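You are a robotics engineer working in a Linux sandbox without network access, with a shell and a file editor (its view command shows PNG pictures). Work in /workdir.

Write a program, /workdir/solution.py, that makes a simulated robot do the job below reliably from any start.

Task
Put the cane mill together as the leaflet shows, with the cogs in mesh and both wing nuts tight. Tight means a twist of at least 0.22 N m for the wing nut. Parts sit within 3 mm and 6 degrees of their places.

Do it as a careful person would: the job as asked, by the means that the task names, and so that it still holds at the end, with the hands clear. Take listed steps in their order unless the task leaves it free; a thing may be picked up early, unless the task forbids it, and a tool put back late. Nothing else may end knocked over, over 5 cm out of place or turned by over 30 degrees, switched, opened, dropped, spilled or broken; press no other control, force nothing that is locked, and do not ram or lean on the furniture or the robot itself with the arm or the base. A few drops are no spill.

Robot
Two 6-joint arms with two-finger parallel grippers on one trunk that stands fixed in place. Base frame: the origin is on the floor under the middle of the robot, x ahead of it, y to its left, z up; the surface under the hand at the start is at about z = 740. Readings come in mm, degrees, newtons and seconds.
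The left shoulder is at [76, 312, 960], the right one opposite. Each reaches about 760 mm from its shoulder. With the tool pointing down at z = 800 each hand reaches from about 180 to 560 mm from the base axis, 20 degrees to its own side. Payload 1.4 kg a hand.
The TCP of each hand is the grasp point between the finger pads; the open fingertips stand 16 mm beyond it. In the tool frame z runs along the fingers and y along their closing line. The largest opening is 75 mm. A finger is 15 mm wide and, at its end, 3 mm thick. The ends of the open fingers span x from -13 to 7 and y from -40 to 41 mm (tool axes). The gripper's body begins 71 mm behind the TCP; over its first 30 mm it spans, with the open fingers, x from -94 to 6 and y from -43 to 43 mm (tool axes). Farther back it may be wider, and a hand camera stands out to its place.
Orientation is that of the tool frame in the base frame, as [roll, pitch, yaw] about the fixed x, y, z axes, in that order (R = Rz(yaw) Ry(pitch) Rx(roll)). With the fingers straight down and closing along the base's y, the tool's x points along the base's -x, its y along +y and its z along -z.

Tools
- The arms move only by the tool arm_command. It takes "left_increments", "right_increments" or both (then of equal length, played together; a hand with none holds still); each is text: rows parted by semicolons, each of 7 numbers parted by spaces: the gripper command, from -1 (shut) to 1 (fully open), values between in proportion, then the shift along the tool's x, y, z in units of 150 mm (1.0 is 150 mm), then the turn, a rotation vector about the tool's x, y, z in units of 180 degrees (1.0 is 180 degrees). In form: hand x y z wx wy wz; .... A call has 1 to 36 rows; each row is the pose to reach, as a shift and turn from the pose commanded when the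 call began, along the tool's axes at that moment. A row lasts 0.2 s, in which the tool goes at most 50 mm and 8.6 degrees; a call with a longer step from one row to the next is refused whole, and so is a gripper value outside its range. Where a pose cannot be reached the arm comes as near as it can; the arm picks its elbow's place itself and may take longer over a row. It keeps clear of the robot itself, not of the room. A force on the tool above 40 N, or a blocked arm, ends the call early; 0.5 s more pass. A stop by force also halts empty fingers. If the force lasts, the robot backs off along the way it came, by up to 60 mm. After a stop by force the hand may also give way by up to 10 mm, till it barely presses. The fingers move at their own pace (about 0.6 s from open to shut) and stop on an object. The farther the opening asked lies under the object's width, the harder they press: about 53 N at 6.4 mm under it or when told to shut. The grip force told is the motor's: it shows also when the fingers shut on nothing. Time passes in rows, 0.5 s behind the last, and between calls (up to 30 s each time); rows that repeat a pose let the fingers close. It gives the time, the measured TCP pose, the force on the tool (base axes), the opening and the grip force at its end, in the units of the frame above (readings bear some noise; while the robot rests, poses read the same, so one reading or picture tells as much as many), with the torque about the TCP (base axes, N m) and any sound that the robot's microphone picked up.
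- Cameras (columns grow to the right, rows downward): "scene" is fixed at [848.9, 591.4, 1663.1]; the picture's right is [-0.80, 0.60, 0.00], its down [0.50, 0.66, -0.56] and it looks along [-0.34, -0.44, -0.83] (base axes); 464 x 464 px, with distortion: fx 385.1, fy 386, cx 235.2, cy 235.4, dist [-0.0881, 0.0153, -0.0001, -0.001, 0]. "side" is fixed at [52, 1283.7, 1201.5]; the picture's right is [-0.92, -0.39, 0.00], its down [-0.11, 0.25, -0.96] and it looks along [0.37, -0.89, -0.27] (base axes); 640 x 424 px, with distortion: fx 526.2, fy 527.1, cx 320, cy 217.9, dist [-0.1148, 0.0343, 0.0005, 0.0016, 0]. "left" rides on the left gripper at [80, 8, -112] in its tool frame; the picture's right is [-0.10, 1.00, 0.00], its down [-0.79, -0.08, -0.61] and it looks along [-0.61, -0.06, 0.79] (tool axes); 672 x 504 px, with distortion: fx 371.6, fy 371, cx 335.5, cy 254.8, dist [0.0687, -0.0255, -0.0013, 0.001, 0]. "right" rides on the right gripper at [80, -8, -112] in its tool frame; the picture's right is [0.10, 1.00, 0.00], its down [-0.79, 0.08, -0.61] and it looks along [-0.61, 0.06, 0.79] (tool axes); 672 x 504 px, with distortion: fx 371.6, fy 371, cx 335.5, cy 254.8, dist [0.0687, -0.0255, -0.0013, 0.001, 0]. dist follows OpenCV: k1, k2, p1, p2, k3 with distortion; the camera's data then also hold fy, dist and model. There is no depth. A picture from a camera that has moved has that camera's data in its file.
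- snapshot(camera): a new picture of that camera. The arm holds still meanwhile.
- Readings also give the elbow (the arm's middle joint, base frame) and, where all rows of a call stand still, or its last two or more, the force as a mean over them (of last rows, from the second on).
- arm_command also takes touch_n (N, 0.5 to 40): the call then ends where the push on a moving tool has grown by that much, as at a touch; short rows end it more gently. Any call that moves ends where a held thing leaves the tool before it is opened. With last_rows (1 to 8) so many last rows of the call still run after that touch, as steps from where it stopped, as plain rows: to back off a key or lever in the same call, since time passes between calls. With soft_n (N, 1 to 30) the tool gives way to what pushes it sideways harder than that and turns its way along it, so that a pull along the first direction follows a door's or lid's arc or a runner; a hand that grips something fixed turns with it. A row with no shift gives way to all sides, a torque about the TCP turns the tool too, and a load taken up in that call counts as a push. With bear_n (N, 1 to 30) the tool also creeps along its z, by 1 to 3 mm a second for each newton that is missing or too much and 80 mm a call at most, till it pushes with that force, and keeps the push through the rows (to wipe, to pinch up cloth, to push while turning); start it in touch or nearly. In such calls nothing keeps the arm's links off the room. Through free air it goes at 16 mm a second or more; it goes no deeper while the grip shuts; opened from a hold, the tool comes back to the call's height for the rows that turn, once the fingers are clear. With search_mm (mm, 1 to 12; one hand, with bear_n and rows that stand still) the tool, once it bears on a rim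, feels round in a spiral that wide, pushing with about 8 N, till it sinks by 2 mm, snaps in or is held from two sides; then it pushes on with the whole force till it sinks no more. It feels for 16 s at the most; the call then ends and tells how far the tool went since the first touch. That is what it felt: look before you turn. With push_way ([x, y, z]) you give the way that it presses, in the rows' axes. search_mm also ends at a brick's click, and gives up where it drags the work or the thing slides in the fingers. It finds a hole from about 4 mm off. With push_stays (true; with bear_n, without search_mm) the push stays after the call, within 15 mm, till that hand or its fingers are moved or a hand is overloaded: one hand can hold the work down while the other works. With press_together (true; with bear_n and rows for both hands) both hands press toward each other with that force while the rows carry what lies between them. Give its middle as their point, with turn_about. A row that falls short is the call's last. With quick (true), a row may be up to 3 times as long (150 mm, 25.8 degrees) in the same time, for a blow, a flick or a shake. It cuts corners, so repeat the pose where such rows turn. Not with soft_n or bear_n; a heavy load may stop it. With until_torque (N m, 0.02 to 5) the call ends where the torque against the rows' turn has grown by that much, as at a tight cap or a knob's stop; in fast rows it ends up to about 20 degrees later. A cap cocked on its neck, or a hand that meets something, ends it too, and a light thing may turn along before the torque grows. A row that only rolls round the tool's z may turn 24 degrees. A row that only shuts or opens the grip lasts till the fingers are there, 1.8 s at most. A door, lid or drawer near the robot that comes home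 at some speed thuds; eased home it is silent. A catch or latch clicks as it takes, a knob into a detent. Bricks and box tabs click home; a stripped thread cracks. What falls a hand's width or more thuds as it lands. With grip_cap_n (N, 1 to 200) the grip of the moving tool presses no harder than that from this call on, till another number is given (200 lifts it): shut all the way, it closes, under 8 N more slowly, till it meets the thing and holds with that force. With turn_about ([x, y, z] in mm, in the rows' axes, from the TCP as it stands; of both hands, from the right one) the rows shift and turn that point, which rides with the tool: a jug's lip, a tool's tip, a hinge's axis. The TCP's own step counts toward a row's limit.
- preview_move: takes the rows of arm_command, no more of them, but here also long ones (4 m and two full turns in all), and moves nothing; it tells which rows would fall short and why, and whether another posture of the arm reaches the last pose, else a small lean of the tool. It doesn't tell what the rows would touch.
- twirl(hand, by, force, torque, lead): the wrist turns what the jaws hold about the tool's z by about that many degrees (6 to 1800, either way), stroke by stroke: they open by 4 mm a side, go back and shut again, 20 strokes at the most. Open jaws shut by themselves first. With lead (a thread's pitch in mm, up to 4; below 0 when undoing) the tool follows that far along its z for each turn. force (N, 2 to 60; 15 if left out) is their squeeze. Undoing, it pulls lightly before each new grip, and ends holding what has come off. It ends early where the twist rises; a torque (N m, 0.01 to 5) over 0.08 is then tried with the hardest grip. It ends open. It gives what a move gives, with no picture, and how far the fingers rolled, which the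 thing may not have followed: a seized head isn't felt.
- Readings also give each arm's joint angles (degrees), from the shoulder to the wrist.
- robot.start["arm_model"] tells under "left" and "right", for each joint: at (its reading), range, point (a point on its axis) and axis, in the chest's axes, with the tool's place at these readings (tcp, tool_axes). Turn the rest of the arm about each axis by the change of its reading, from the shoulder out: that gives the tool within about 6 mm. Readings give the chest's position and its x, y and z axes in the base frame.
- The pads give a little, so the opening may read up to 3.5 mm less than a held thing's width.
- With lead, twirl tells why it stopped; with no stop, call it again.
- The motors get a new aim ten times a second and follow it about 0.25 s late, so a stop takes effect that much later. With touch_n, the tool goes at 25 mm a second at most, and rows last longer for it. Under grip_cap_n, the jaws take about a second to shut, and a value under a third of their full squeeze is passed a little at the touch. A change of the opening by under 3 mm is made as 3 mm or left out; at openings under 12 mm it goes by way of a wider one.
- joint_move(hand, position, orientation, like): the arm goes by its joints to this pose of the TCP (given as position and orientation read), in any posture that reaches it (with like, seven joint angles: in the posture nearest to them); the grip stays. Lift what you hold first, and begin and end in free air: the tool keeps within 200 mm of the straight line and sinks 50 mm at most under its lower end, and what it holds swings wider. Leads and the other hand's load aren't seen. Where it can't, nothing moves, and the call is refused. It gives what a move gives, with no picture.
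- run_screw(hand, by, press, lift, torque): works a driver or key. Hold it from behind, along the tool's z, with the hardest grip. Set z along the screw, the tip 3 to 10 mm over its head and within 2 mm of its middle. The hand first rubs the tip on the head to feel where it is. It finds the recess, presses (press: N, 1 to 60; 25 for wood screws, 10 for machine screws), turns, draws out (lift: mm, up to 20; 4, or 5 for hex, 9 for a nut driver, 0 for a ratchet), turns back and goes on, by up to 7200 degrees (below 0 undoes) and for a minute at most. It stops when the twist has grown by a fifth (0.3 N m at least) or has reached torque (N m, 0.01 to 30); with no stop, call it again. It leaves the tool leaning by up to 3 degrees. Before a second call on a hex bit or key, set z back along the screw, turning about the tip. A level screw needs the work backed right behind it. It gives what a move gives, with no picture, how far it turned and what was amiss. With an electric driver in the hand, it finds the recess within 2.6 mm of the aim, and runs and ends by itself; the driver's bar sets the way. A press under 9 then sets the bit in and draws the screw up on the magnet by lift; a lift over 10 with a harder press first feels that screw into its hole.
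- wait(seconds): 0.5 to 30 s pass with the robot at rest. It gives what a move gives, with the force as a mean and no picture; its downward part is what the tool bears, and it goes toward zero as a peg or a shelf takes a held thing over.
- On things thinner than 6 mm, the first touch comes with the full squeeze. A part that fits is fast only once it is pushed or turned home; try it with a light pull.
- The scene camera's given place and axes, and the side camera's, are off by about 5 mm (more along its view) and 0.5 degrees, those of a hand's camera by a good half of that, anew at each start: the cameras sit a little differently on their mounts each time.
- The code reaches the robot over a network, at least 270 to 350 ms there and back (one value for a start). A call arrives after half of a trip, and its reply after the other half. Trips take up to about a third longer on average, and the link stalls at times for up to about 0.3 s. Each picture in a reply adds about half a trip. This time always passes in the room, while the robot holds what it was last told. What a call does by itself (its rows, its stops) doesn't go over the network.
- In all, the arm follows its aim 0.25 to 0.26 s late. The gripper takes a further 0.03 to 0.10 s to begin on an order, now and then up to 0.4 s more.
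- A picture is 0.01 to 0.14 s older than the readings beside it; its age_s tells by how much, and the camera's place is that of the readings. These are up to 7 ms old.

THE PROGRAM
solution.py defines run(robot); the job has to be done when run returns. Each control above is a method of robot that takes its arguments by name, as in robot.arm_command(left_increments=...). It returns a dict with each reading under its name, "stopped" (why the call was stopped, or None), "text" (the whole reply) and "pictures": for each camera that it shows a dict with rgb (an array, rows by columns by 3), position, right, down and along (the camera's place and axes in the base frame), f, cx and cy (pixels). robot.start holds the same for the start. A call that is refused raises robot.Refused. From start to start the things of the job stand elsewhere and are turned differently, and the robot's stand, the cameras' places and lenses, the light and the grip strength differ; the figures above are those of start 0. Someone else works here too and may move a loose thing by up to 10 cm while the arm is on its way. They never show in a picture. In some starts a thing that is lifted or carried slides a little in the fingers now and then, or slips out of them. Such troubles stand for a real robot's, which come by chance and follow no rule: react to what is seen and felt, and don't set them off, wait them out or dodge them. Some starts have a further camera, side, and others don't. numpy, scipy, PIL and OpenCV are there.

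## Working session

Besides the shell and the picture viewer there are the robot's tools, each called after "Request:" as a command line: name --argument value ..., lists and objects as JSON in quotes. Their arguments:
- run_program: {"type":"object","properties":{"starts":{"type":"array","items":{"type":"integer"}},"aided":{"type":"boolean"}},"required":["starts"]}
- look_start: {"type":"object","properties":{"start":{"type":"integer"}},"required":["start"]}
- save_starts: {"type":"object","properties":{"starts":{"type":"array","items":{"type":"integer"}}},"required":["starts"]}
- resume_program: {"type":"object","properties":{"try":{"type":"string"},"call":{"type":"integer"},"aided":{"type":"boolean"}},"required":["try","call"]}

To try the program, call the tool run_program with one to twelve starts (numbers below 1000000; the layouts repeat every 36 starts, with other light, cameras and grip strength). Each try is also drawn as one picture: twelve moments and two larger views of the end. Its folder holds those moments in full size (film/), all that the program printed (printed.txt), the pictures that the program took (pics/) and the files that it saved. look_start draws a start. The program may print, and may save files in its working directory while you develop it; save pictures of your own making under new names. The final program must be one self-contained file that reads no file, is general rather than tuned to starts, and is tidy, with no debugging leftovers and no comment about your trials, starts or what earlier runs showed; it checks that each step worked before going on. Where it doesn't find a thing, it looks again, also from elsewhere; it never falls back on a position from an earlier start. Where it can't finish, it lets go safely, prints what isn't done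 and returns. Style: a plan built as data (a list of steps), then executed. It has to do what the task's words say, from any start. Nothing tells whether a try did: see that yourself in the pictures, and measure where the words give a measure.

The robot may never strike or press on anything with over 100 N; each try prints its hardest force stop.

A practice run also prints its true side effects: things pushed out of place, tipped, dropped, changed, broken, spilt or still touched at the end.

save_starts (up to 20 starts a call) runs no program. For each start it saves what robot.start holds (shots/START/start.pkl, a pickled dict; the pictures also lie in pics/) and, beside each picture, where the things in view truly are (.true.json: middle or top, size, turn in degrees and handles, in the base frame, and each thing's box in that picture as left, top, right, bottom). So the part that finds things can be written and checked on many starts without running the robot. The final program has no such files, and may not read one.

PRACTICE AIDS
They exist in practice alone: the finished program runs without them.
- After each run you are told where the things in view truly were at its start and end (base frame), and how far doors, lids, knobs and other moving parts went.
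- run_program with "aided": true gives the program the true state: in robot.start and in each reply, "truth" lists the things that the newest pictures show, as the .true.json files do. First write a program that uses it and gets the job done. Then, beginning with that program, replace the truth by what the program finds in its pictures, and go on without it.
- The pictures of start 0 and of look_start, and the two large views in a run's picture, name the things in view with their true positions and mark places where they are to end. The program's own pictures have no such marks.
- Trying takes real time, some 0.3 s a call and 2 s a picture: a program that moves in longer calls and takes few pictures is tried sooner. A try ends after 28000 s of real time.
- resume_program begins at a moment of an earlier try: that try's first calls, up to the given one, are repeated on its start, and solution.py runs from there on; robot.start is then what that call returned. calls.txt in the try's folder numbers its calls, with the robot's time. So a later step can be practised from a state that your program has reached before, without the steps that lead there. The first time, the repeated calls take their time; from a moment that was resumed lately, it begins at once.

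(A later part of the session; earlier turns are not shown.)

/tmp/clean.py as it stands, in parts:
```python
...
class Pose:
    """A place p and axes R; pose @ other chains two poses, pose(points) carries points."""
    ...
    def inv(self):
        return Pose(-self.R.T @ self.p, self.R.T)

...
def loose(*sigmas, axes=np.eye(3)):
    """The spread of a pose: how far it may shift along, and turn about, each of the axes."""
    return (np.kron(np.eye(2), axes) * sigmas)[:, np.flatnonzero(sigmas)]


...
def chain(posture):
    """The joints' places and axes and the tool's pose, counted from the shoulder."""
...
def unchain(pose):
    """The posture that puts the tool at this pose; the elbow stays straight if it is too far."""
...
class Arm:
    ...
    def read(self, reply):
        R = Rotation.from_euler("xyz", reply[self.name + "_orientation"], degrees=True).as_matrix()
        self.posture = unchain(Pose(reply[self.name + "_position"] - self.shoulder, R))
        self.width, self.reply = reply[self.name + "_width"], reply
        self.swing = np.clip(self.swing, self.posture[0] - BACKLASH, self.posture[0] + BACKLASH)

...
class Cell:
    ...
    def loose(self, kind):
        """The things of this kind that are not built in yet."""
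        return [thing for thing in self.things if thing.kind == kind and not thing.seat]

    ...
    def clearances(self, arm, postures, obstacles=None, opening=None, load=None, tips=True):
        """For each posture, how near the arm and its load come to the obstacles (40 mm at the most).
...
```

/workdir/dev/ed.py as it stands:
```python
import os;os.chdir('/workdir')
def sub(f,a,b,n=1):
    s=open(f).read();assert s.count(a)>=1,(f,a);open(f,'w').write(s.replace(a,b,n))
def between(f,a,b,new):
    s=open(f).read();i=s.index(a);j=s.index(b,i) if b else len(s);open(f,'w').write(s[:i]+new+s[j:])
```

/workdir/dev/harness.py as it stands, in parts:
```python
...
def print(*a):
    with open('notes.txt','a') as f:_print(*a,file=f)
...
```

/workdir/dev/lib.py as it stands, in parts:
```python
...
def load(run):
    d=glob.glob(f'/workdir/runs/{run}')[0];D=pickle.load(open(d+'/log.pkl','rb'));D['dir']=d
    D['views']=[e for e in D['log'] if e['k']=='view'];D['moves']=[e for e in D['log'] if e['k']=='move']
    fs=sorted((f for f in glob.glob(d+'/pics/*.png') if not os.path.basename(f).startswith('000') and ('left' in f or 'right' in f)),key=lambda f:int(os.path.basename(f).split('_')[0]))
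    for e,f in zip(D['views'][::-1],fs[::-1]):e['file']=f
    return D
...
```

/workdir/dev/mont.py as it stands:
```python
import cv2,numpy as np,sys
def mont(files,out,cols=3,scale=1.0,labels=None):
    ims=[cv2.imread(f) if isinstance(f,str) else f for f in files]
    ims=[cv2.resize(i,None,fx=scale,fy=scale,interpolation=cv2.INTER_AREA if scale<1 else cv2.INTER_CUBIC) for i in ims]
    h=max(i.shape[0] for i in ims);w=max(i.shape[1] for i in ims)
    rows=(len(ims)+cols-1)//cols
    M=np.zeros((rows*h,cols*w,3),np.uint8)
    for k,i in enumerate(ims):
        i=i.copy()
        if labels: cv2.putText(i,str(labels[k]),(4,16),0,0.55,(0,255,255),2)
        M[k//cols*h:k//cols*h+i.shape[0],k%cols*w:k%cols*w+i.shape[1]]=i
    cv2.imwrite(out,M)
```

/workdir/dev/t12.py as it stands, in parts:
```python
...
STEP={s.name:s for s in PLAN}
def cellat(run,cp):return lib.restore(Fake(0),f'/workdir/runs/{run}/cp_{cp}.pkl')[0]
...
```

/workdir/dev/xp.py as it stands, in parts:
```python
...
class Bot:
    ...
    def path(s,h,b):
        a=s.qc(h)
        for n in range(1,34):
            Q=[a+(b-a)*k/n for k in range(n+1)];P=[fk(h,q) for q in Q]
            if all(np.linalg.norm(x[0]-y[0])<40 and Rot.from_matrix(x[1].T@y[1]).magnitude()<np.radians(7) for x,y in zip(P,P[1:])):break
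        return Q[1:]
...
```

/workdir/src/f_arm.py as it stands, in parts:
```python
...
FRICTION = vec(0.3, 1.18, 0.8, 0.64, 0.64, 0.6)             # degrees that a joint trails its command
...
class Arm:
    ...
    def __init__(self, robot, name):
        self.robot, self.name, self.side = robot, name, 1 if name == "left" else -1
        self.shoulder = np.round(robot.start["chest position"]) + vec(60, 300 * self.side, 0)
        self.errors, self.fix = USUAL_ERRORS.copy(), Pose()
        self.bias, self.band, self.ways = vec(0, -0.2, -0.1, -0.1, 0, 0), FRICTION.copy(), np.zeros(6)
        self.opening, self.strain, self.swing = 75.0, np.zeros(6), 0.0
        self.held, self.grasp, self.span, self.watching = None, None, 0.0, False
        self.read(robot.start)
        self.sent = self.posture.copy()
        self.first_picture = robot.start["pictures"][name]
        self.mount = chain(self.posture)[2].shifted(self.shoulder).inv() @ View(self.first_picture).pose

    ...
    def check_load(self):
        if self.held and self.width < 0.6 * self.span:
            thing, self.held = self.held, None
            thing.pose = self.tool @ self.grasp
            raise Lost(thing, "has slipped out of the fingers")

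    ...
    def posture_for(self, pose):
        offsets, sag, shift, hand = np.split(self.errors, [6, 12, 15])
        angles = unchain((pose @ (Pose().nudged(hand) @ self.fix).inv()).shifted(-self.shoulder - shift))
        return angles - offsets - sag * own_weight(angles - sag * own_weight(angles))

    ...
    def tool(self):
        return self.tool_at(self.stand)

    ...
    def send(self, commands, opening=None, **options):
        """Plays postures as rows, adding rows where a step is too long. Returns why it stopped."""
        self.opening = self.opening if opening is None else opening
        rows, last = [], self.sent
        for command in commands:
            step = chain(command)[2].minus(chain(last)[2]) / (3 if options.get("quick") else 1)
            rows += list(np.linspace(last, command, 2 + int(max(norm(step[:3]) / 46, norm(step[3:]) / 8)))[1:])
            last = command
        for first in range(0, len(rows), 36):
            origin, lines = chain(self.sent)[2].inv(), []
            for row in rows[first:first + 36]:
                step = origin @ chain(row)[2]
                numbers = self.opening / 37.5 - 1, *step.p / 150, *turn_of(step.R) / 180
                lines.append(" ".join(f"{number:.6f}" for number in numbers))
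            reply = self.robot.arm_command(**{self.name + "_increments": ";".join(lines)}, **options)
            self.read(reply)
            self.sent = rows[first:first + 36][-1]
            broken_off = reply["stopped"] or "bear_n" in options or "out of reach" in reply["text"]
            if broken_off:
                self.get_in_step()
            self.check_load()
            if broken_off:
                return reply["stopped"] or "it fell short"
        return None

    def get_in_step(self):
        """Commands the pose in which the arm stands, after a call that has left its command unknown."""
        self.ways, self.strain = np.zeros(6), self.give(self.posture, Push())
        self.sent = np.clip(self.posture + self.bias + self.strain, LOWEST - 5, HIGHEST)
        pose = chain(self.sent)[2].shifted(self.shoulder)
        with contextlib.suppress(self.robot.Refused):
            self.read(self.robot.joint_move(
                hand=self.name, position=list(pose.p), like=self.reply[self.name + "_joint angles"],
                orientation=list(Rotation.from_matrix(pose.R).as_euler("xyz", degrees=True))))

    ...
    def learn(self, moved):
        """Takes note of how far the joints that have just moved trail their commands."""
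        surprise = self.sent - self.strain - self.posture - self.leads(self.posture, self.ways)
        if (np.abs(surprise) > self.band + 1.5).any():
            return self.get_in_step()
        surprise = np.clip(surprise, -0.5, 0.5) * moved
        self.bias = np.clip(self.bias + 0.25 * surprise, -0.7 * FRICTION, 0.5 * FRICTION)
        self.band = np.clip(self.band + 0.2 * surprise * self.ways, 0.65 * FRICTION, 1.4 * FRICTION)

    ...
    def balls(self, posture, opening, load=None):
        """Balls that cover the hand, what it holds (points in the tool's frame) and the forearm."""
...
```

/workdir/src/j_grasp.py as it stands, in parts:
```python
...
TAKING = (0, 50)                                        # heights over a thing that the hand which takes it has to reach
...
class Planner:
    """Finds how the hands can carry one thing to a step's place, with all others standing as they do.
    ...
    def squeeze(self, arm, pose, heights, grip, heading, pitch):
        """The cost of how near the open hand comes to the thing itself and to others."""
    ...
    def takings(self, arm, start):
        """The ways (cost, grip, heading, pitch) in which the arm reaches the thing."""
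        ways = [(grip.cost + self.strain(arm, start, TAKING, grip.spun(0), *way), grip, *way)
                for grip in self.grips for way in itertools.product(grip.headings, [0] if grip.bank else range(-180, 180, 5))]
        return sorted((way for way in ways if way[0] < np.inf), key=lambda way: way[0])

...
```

```bash
cd /workdir/dev; python3 - <<'E'
from lib import *
np.set_printoptions(precision=1)
for run in sorted(glob.glob('/workdir/runs/031_*'))+sorted(glob.glob('/workdir/runs/028_*'))+sorted(glob.glob('/workdir/runs/029_*')):
    try:D=load(os.path.basename(run))
    except Exception:continue
    calls=open(run+'/calls.txt').read().split('\n');jm=[i+1 for i,l in enumerate(calls) if 'joint_move' in l]
    M={e['call']:e for e in D['moves']};last={}
    for e in D['moves']:
        a=e['arm']
        if a in last:
            l=last[a];J=[j for j in jm if l['call']<j<e['call']]
            if J and e['caller'][-2]=='travel' and not e['held']:
                why={(M[j]['arm'][0],' '.join(M[j]['text'])[:70]) if j in M else ('?','slip') for j in J}
                su=e['sent']-e['q']-e['bias']-e['ways']*e['band']
                off=chain(l['sent'])[2].inv()@chain(e['sent'])[2];pred=e['sent']-unchain(chain(l['q'])[2]@off)
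                print(os.path.basename(run),e['call'],a[0],'surprise',su,'pred',pred,why)
        last[a]=e
E
```

```text
031_start113 469 l surprise [ 0.2  0.   0.1 -0.1  0.2  0.2] pred [-0.5 -0.9  1.  -0.1 -0.4 -1. ] {('?', 'slip'), ('r', '')}
031_start113 507 l surprise [ 0.4 -0.4 -0.3 -0.4 -0.1  0.2] pred [-0.1  0.8  0.5 -0.4 -0.1 -0.1] {('?', 'slip')}
031_start113 1130 l surprise [-0.  -0.1 -0.2 -0.1 -0.2 -0.2] pred [ 0.   1.2  0.1 -0.3 -0.1 -0. ] {('?', 'slip')}
031_start124 22 r surprise [-0.1 -0.1  0.1  0.  -0.1 -0.1] pred [ 0.3  1.4 -1.1  0.8  0.9  0.1] {('?', 'slip')}
031_start124 37 l surprise [ 0.   0.6 -0.3 -0.2  0.1  0.1] pred [ 0.2  0.8 -1.4 -0.   0.5  0.2] {('?', 'slip')}
031_start124 563 l surprise [-0.2 -0.2 -0.1  0.   0.1 -0.4] pred [ 0.3 -0.5 -0.1  0.5  0.9  0.1] {('r', '')}
031_start124 708 r surprise [ 0.1  0.5 -0.3 -0.2 -0.6 -0.1] pred [ 0.7  2.  -0.1 -2.1 -1.2 -0.5] {('l', '')}
031_start124 1073 r surprise [ 0.1 -0.6 -0.2  0.1  0.2  0.1] pred [ 0.4  1.2 -1.2  0.6  0.5  0.1] {('?', 'slip')}
031_start124 1076 l surprise [-0.  -0.4  0.7 -0.5  0.1  0. ] pred [-0.6 -2.   1.5 -0.1  0.1 -0.3] {('?', 'slip')}
031_start125 568 l surprise [-0.2 -0.4 -0.3  0.6 -0.   0.1] pred [-0.  -0.5 -0.   0.4  0.9  0.1] {('r', '')}
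031_start125 783 r surprise [ 0.   0.1  0.3 -0.3 -0.1  0. ] pred [ 0.8  1.5  0.2 -2.  -1.1 -0.3] {('l', '')}
031_start125 1054 r surprise [-0.2  0.1 -0.7 -0.7 -0.1  0. ] pred [-0.8 -2.1  6.4 -4.2 -1.3 -0.7] {('?', 'slip')}
031_start125 1069 l surprise [-0.   0.2  0.2  0.7 -0.1 -0.1] pred [ 0.2  0.1 -1.8  1.3 -1.2 -0.2] {('?', 'slip')}
031_start126 573 l surprise [ 0.  -1.  -0.2  0.6  0.6  0.1] pred [ 0.2 -0.7 -0.1  0.5  0.9  0.2] {('r', '')}
031_start126 744 r surprise [-0.   0.7  0.3 -0.6 -0.1  0.2] pred [ 0.6  1.5  0.3 -1.8 -0.9 -0.3] {('l', '')}
031_start126 974 r surprise [-0.1 -0.7  0.2  0.   0.3  0.1] pred [-0.3 -1.   3.9 -2.8 -0.8  0.3] {('?', 'slip')}
031_start126 1001 l surprise [-0.3  0.2  0.2  0.3 -0.6 -0.4] pred [ 0.8  0.4 -1.1  0.8 -1.3 -0.2] {('?', 'slip')}
031_start126 1067 l surprise [-0.   0.1 -0.8 -0.1 -0.  -0. ] pred [ 0.2 -0.1 -0.1  0.5 -1.  -0.4] {('?', 'slip')}
031_start134 160 l surprise [-0.1  0.1  0.3  0.1 -0.2 -0. ] pred [-0.2 -1.4 -0.9  0.4 -0.9  0.2] {('?', 'slip')}
031_start134 196 r surprise [-1.1  1.2 -0.3  0.   0.   0. ] pred [-1.1  1.2 -0.6  0.4 -0.2  0.1] {('?', 'slip')}
031_start134 365 l surprise [-0.1 -0.4  0.5 -0.1  1.5 -0.5] pred [-0.  -1.2  1.1 -0.8  1.5 -0.5] {('r', 'stops so far: 1, the hardest at 40 N'), ('r', '')}
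031_start134 525 r surprise [ 0.  -0.2  0.1  0.2  0.2  0.1] pred [ 0.2 -4.8  0.7 -1.4  0.9  0.2] {('?', 'slip')}
031_start134 543 l surprise [ 0.7  0.9 -1.6  0.8 -0.7 -0.3] pred [ 0.9  0.1 -1.2  0.6 -0.  -0.4] {('?', 'slip')}
031_start134 752 l surprise [ 0.4  0.3 -1.5  1.1  0.3 -0.1] pred [ 1.  -0.9 -1.1  1.   1.2 -0.2] {('r', 'stops so far: 1, the hardest at 40 N')}
031_start134 921 r surprise [ 0.2  0.8  0.5 -1.1 -0.5 -0.2] pred [ 0.7  1.4  0.5 -2.4 -1.2 -0.4] {('l', 'stops so far: 1, the hardest at 40 N')}
031_start134 947 r surprise [-0.5 -0.7  1.7 -1.6 -1.2 -0.3] pred [-0.4 -1.1  2.5 -2.5 -1.8 -0.5] {('?', 'slip')}
031_start134 948 l surprise [ 0.1 -0.3  0.8  0.3  0.   0.3] pred [-0.   1.3 -0.6  0.2  0.  -0.1] {('?', 'slip')}
031_start134 992 r surprise [ 0.2 -0.2 -0.3 -0.   0.5  0.2] pred [ 0.5 -1.6  1.7 -3.8 -0.4 -0.6] {('?', 'slip')}
031_start134 1042 l surprise [-0.  -0.1 -0.4  0.2  0.3 -0. ] pred [-0.4  0.6 -0.1 -0.1 -0.8 -0.4] {('?', 'slip')}
031_start134 1043 r surprise [ 0.2 -1.8  0.6 -0.1  0.7 -0.4] pred [ 0.1 -1.9  0.3 -0.1  1.  -0.3] {('?', 'slip')}
031_start134 1484 l surprise [-0.2  0.1 -0.  -0.2 -0.3 -0.2] pred [-1.1  1.6 -0.8 -1.4  0.8  0.1] {('r', 'stops so far: 1, the hardest at 40 N')}
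031_start135 495 r surprise [-0.1  0.1 -0.2  0.2  0.1 -0.1] pred [ 0.1 -0.9  2.7 -1.9  0.1  0.5] {('?', 'slip')}
031_start135 630 r surprise [-0.1  0.1  0.1 -0.1 -0.1 -0.1] pred [ 0.  -1.1  2.8 -1.7  0.5  0.5] {('?', 'slip')}
031_start135 783 r surprise [ 0.1 -0.   0.  -0.2  0.3  0.2] pred [ 0.1 -1.5  0.1  0.2  0.5 -0.7] {('?', 'slip')}
031_start135 896 r surprise [ 0.   0.3  0.2 -0.1 -0.1 -0.1] pred [ 0.  -1.2  3.1 -2.   0.4  0.6] {('?', 'slip')}
031_start135 1049 r surprise [ 0.1 -0.3  0.2 -0.4  0.1 -0.1] pred [ 0.2 -1.4  0.3 -0.2  0.6 -0.8] {('?', 'slip')}
031_start135 1294 r surprise [ 0.1  0.  -0.4  0.5  0.   0. ] pred [-0.1 -1.3  3.3 -1.9  0.4  0.6] {('?', 'slip')}
028_start15 297 r surprise [-0.  -0.1  0.1 -0.5  0.  -0. ] pred [ 0.6 -0.9  0.5 -1.2 -0.4 -0.7] {('l', '')}
028_start15 414 l surprise [ 0.7 -0.7  0.1 -0.4  0.9  0.2] pred [ 0.6 -0.6  1.3 -1.2  0.7  0.3] {('?', 'slip')}
028_start15 654 l surprise [ 0.  -0.2 -0.2  0.1 -0.1 -0.4] pred [ 0.5 -0.9 -0.4  0.2  0.6 -0. ] {('r', '')}
028_start15 834 r surprise [ 0.2  0.7 -0.2 -0.2  0.8  0.2] pred [ 0.  -0.5  0.1  0.4  1.3  0.4] {('l', '')}
028_start2 163 r surprise [ 0.  -1.6  0.2  0.3  0.4 -0.5] pred [ 0.  -1.8 -0.1  0.6  0.3 -0.7] {('?', 'slip')}
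028_start21 366 r surprise [-0.2 -0.7  2.  -1.3 -0.   1. ] pred [ 0.1 -1.1  2.2 -1.7 -0.8  1. ] {('l', '')}
028_start21 386 l surprise [-0.1  1.   0.1 -0.1 -0.1  0.1] pred [-1.1 -2.1 -0.4  2.  -0.5 -0.8] {('?', 'slip')}
028_start21 731 l surprise [-0.1 -0.1 -0.  -0.1 -0.1 -0.2] pred [ 0.8  0.9 -0.5  0.3 -0.   0.1] {('r', '')}
028_start21 902 r surprise [ 0.1  0.2 -0.1  0.4  0.4 -0.1] pred [ 0.1 -0.6  0.1  0.7  1.2  0.1] {('l', '')}
028_start28 267 r surprise [ 0.1 -0.1  0.  -0.4 -0.6 -0.3] pred [ 0.2 -0.7  0.4 -1.1 -1.1 -0.8] {('l', '')}
028_start28 460 l surprise [ 0.2 -0.7 -0.4  0.4  0.6 -0.5] pred [ 0.1 -0.2  0.3 -0.8  0.5 -0.3] {('r', '')}
028_start28 669 l surprise [ 0.7 -0.6  0.3  0.4 -0.1  0.2] pred [ 1.6  0.6 -1.3  0.6  0.3  0. ] {('r', '')}
028_start28 861 r surprise [-0.1  0.4 -0.1 -0.3  0.2 -0.1] pred [ 0.2 -0.5  0.2  0.5  1.1  0.4] {('l', '')}
028_start49 546 l surprise [-0.5 -0.6  0.1  0.3  0.3 -0.4] pred [ 0.1 -0.9  0.2  0.6  0.9  0.1] {('r', '')}
028_start49 698 r surprise [-0.1 -0.1  0.7 -0.   0.4 -0.1] pred [-0.5 -1.3  1.5 -0.2  0.8  0.2] {('l', '')}
028_start49 845 r surprise [ 0.2 -1.  -0.4  0.6 -0.  -0.1] pred [ 0.2 -1.5 -0.7  0.9  0.6 -0. ] {('?', 'slip')}
028_start49 968 r surprise [-0.1 -0.5 -0.4  0.5 -0.3 -0.3] pred [ 0.3  0.1  0.1 -1.  -0.8 -0.7] {('l', '')}
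028_start49 1074 r surprise [-0.2 -0.5 -0.2  0.4 -0.3 -0.1] pred [ 0.4  0.7 -0.5 -0.4 -0.3 -1. ] {('l', '')}
028_start59 576 l surprise [-0.  -0.   0.1  0.2 -0.2 -0.2] pred [ 0.2 -0.1  0.4 -0.7 -0.1 -0.2] {('r', '')}
028_start59 753 r surprise [ 0.   0.6 -0.3 -0.   0.3  0. ] pred [ 0.1 -0.4 -0.2  0.7  1.3  0.5] {('l', '')}
028_start59 801 r surprise [ 0.  -0.4 -0.3 -0.3 -0.7 -0.6] pred [ 0.3 -0.4 -0.1 -0.6 -0.8 -0.6] {('l', 'stops so far: 1, the hardest at 40 N')}
028_start59 935 r surprise [-0.5 -1.7  0.5 -0.3 -0.5  0.4] pred [-0.5 -2.3  0.2  0.2 -1.4  0.2] {('l', 'stops so far: 1, the hardest at 40 N')}
028_start66 347 l surprise [ 0.2 -0.5  0.2 -0.5 -0.1 -0.3] pred [ 0.3 -0.5  0.9 -1.1 -0.1 -0.2] {('?', 'slip')}
028_start66 443 l surprise [ 0.8 -1.1  1.1 -0.7  1.3  0. ] pred [ 1.1 -2.   2.4 -1.6  1.8  0.2] {('r', '')}
028_start66 606 l surprise [ 0.2 -0.3 -1.1  0.3 -0.6 -0.3] pred [ 0.7 -1.3 -0.9  0.1  0.7 -0.1] {('?', 'slip'), ('r', '')}
028_start66 817 r surprise [ 0.3  0.1 -0.  -0.1  1.   0.2] pred [ 0.3 -0.7  0.3  0.4  1.3  0.5] {('l', '')}
028_start8 25 r surprise [ 0.  -0.3 -0.4 -0.5 -0.  -0. ] pred [-0.6  0.8 -0.6 -1.1 -0.5 -1.1] {('?', 'slip')}
028_start8 38 l surprise [ 0.1  0.4 -0.1  0.1  0.1  0.1] pred [ 0.3 -0.6  0.8 -1.   0.   0.8] {('?', 'slip')}
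028_start8 168 r surprise [-0.2 -0.3  0.  -0.  -0.   0.1] pred [-0.1 -0.4  2.2 -1.1  0.7  0.3] {('l', '')}
028_start8 277 r surprise [ 0.3  0.3 -0.7  0.5  0.2  0.2] pred [ 0.1 -0.7  2.2 -0.9  0.7  0.6] {('l', '')}
028_start8 384 r surprise [-0.   0.1 -0.3  0.1  0.1 -0. ] pred [ 0.1  0.2  1.6 -1.2  0.6  0.2] {('l', '')}
```

```bash
cd /workdir/dev; python3 - <<'E'
from lib import *
np.set_printoptions(precision=1)
D=load('031_start134');B=Pose(*D['bed'])
for e in D['moves']:
    if 349<=e['call']<=366:print(e['call'],e['arm'][0],e['caller'][-2:],e['rows'],'at',B.inv()(e['tool']),'q',e['q'],'lead',e['sent']-e['q'],e['width'],np.array(e['force']),*[t[:400] for t in e['text']])
E
awk '/ beam$/{p=1} / right wing nut$/{p=0} p' ../runs/031_start134/notes.txt | cut -c1-170; cat /tmp/o1.txt /tmp/o2.txt | tr '\n' ' '
```

```text
349 r ['feel_in', 'sink'] 9 at [102.1  -3.8 168.7] q [31.2 44.2 52.9 58.9 17.6 23.3] lead [-0.6  3.  -1.1  0.2 -0.  -0.1] 29.5 [-1.8 -1.7  1.7]
351 r ['feel_in', 'press'] 5 at [101.6  -3.2 170.3] q [31.  44.2 52.6 59.  17.6 23.3] lead [ 0.   0.4 -0.4 -0.2 -0.  -0. ] 29.5 [-2.9 -2.9 -2.7]
352 r ['slide', 'follow'] 4 at [100.7  -1.6 179.6] q [31.2 46.  47.2 63.1 17.6 23.3] lead [ 0.1  1.6 -2.1  1.4 -0.  -0.1] 29.5 [-3.3 -1.8 -1.2]
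353 r ['slide', 'follow'] 5 at [113.    1.4 177.8] q [28.5 43.7 51.7 60.1 14.2 23.6] lead [-0.3 -2.   0.9 -1.2 -0.5  0.5] 29.5 [3.9 2.4 0.5]
356 r ['feel_in', 'aim'] 9 at [112.1   3.  176.3] q [28.5 43.8 51.7 59.7 13.2 23.5] lead [-0.2  0.3 -0.6 -0.1 -0.1  0. ] 29.5 [-2.9 -1.6 -0.4]
357 r ['feel_in', 'sink'] 6 at [112.4   2.6 157.4] q [28.5 46.  51.5 59.8 13.2 23.5] lead [-0.2  1.3 -0.5 -0.2 -0.  -0.1] 29.5 [-2.8 -0.6  0.1]
358 r ['feel_in', 'press'] 5 at [112.5   2.1 150. ] q [28.5 46.7 51.9 59.5 13.1 23.5] lead [-0.2  2.4  0.3  1.6 -0.5 -0. ] 29.5 [0.4 1.1 3.9]
359 r ['slide', 'follow'] 13 at [112.3  -0.6  53.5] q [29.2 47.1 73.8 35.4 14.  23.9] lead [ 0.2  2.9  2.3 -1.5  0.7  0.2] 29.5 [-1.4  0.2 12.6]
361 r ['let_go', 'slacken'] 3 at [114.6  -4.4  42.1] q [29.  47.9 75.  34.5 14.1 23.9] lead [-0.1  0.6 -0.6  0.  -0.2 -0.1] 49.5 [-2.4 -1.4  0.9] stops so far: 1, the hardest at 40 N
362 r ['slide', 'follow'] 10 at [113.8  -3.  111.5] q [29.1 44.3 65.1 48.  14.1 23.8] lead [ 0.1 -1.9 -0.7  0.4 -0.2 -0. ] 49.5 [ 0.1  0.  -1.5] stops so far: 1, the hardest at 40 N
365 l ['travel', 'follow'] 22 at [-437.    -1.7   76.8] q [22.9 43.9 71.9 47.3 11.6 40.7] lead [ 0.3  0.6  1.1 -1.   0.6 -1.1] 58.0 [ 0.2 -0.1  1.3] stops so far: 1, the hardest at 40 N
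    511 1213 beam
    511 1213 plan False right 17.2 [-0.1  2.6 -9.7] 0.0 0.0 11.0
    514 1226 far 0.8 [ 560.5 -155.8  737.9]
    516 1228 near 0.8 [ 559.8 -155.4  738.2]
    521 1239 took 43.7 [ 0.1 -0.7 -6.1] [-0.1 -0.   0.5]
beam: the beam has slipped out of the fingers
    524 1249 beam
    526 1252 sought [ 522.8 -166.5  740. ] 0.7 540.5 -160.9 738.2 0.1
    530 1259 examined beam 1.4 [ 535.  -161.8  741.7] 0.5 [0. 0. 1.] 137.2 0.0 137.2 0.0 131.4 1.0 131.2 1.0 125.6 179.0 -14.0 178.0 -5.1 179.0
    530 1259 plan True right 16.0 [-0.2  7.7 -6.4] 15.0 0.0 11.0
    532 1270 far 0.6 [ 533.4 -161.7  738.7]
    534 1273 near 0.5 [ 533.6 -161.1  739.4]
    540 1286 took 43.9 [-1.  -0.3 -6.5] [-0.   0.  -0.4]
    545 1302 slide 0.7
    545 1302 staged [ 2.2  2.3 79.7] [ 0.3 -0.8 -0.7] F [-4.  -2.  -6.7]
    549 1308 slide 0.5 0.5 0.4 0.5
    549 1308 looked [ 0.   2.4 39.6] [ 0.3 -0.5 -0.4] F [ 3.2  1.1 -5. ]
    550 1314 aimed 0.0 [-0.4  1.2 39. ] [ 0.3 -0.3  0. ] F [-2.8 -1.  -6. ]
    551 1316 sunk [-0.7  0.6 31.4] [-0.4 -0.4  0.1] F [-3.7 -1.9 -5.1]
    552 1318 pressed [-0.  -0.2 27.9] [-0.8 -0.6  0. ] F [-0.5 -2.2  0.6]
    556 1321 slide 0.4 0.5 0.5 0.2
    556 1321 looked [-0.8  1.8 38.8] [-0.4  0.9 -0.1] F [ 4.3  2.2 -4. ]
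    556 1321 aimed 0.0 [-0.8  1.8 38.8] [-0.4  0.9 -0.1] F [ 4.3  2.2 -4. ]
    557 1326 sunk [-0.3  0.6 29. ] [-1.2  0.5 -0.1] F [-4.  -2.5 -4.9]
    558 1327 pressed [ 1.5  0.8 15.1] [-2.  -0.4 -0.4] F [ 0.9  2.1 -3.2]
    559 1329 home [-0.5  0.1 12.5] [ 0.2  0.3 -0.2] F [2.5 0.3 1.6]
    561 1329 slide 0.6 0.5 0.5 0.5
    561 1329 stuck [ 0.6  0.7 14.1] [-0.1  0.2  0.2] F [2.5 0.3 1.6]
    563 1335 home [ 0.3 -0.5 -1.5] [-0.4 -0.2 -0.3] F [ 1.2 -0.7  6.8]
    567 1339 left [ 0.7 -0.1  0.2 -0.1  0.5 -0.4] 0.5 0.1 0.0 0.0 0.4 0.0
0    76s 1    85s 2    92s 3    103s 4    117s 5    104s 18    73s 19      guide NONE   97s 20    97s 21    100s 22    85s 23    86s 
```

```bash
cd /workdir/dev; python3 - <<'E'
from ed import *
sub('src/f_arm.py','''            if broken_off:
                self.get_in_step()
            self.check_load()''','''            if reply["stopped"]:
                self.mate.get_in_step()
            if broken_off:
                self.get_in_step()
            self.check_load()''')
sub('src/f_arm.py','''        self.held, self.grasp, self.span, self.watching = None, None, 0.0, False''','''        self.held, self.grasp, self.span, self.watching, self.mate = None, None, 0.0, False, None''')
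sub('src/f_arm.py','''after a call that has left its command unknown."""''','''after a call that has left its command unknown.

        A call that is stopped does that to both arms.
        """''')
sub('src/f_arm.py','(np.abs(surprise) > self.band + 1.5).any()','(np.abs(surprise) > 2.2 * FRICTION + 0.1).any()')
E
grep -n "other(" ../src/*.py | cut -c1-170; cat > /tmp/a2.py <<'E'
import sys;sys.path.insert(0,'/workdir/dev');import os;os.chdir('/workdir/dev')
from t12 import *
c=cellat('031_start127','right_post_square');st=STEP['guide'];t=c.loose('guide')[0];P=Planner(c,t,st);print(c.bed.pose.p,t.pose.p,t.pose.yaw)
a=c.arms['right'];print(a.errors[:6],a.shoulder)
for w in P.takings(a,t.pose):
    if w[1].spare==8:
        T=t.pose@w[1].tool(*w[2:]);q=a.posture_for(T);b,r=a.balls(q,75);k=(b[:,2]-r).argmin()
        print(round(w[0],1),w[1].point,w[1].width,w[1].spare,w[2:],P.squeeze(a,t.pose,TAKING,*w[1:]),c.clearances(a,[q],P.others,75),(b[k,2]-r[k]).round(1),T.inv()(b[k]),r[k],q.round())
E
python3 /tmp/a2.py
```

```text
../src/h_cell.py:15:    def other(self, arm):
../src/h_cell.py:46:        for thing in self.besides(arm.held) + self.other(arm).limbs() if obstacles is None else obstacles:
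../src/h_cell.py:122:        postures, other = [arm.posture_for(pose) for pose in poses], self.other(arm)
../src/h_cell.py:144:            self.park(self.other(arm))
../src/h_cell.py:157:        view.screens += [(limb.model, view.pose.inv() @ limb.pose, 3) for limb in self.other(arm).limbs()]
../src/h_cell.py:162:        self.park(self.other(arm))
../src/h_cell.py:173:        eye = self.other(arm)
../src/h_cell.py:206:        arms, held = [arm] + [self.other(arm)] * self.other(arm).watching, arm.held
../src/m_nut.py:78:    cell.other(arm).watching = False
[522.29  37.04 774.  ] [ 771.88 -299.34  737.47] 74.27653048259276
[ 0.36 -0.55 -0.28 -0.64  1.96 -1.  ] [  60. -300.  960.]
16.5 (0, 0, 48) 66 8.0 (270, 65) inf [-7.53] 734.5 [  85.   -8. -118.] 21.0 [ 3. 80. 43. -8. 16.  9.]
17.2 (0, 3, 45) 66 8.0 (270, 60) inf [-10.95] 750.8 [  85.   -8. -118.] 21.0 [ 3. 79. 40.  1. 15. 10.]
18.4 (0, 0, 56) 66 8.0 (270, 60) inf [-11.49] 763.8 [  85.   -8. -118.] 21.0 [ 3. 77. 41.  3. 15. 10.]
18.6 (0, 3, 45) 66 8.0 (270, 65) inf [-11.75] 737.6 [  85.   -8. -118.] 21.0 [  4.  76.  50. -11.  16.   9.]
18.9 (0, 0, 48) 66 8.0 (270, 70) inf [-18.02] 722.0 [  85.   -8. -118.] 21.0 [  4.  79.  50. -18.  16.   7.]
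19.1 (0, -3, 45) 66 8.0 (270, 65) inf [-10.44] 737.6 [  85.   -8. -118.] 21.0 [ 3. 78. 46. -9. 16.  9.]
19.6 (0, 0, 56) 66 8.0 (270, 65) inf [-10.11] 750.3 [  85.   -8. -118.] 21.0 [  4.  74.  51. -10.  16.   9.]
21.6 (0, 3, 45) 66 8.0 (270, 70) inf [-15.5] 724.5 [  85.   -8. -118.] 21.0 [  4.  75.  56. -21.  17.   7.]
21.8 (0, -3, 45) 66 8.0 (270, 70) inf [-15.48] 724.5 [  85.   -8. -118.] 21.0 [  4.  77.  52. -19.  17.   7.]
22.5 (0, 0, 56) 66 8.0 (270, 70) inf [-12.44] 736.9 [  85.   -8. -118.] 21.0 [  4.  73.  57. -21.  17.   7.]
26.3 (0, -3, 45) 66 8.0 (270, 60) inf [-4.95] 750.8 [  85.   -8. -118.] 21.0 [ 3. 82. 34.  5. 15. 10.]
```

```bash
pgrep -af python | head; cat /tmp/o1.txt | tail -40; cd /workdir/src; wc -l *.py
```

```text
0 
  76s
1 
  85s
2 
  92s
3 
  103s
4 
  117s
5 
  104s
6 
  82s
   103 a_head.py
   167 b_solids.py
   131 c_models.py
   187 d_vision.py
   109 e_fit.py
   345 f_arm.py
   141 g_find.py
   257 h_cell.py
   266 i_survey.py
   254 j_grasp.py
   136 k_put.py
   159 l_relay.py
   105 m_nut.py
    83 y_plan.py
  2443 total
```

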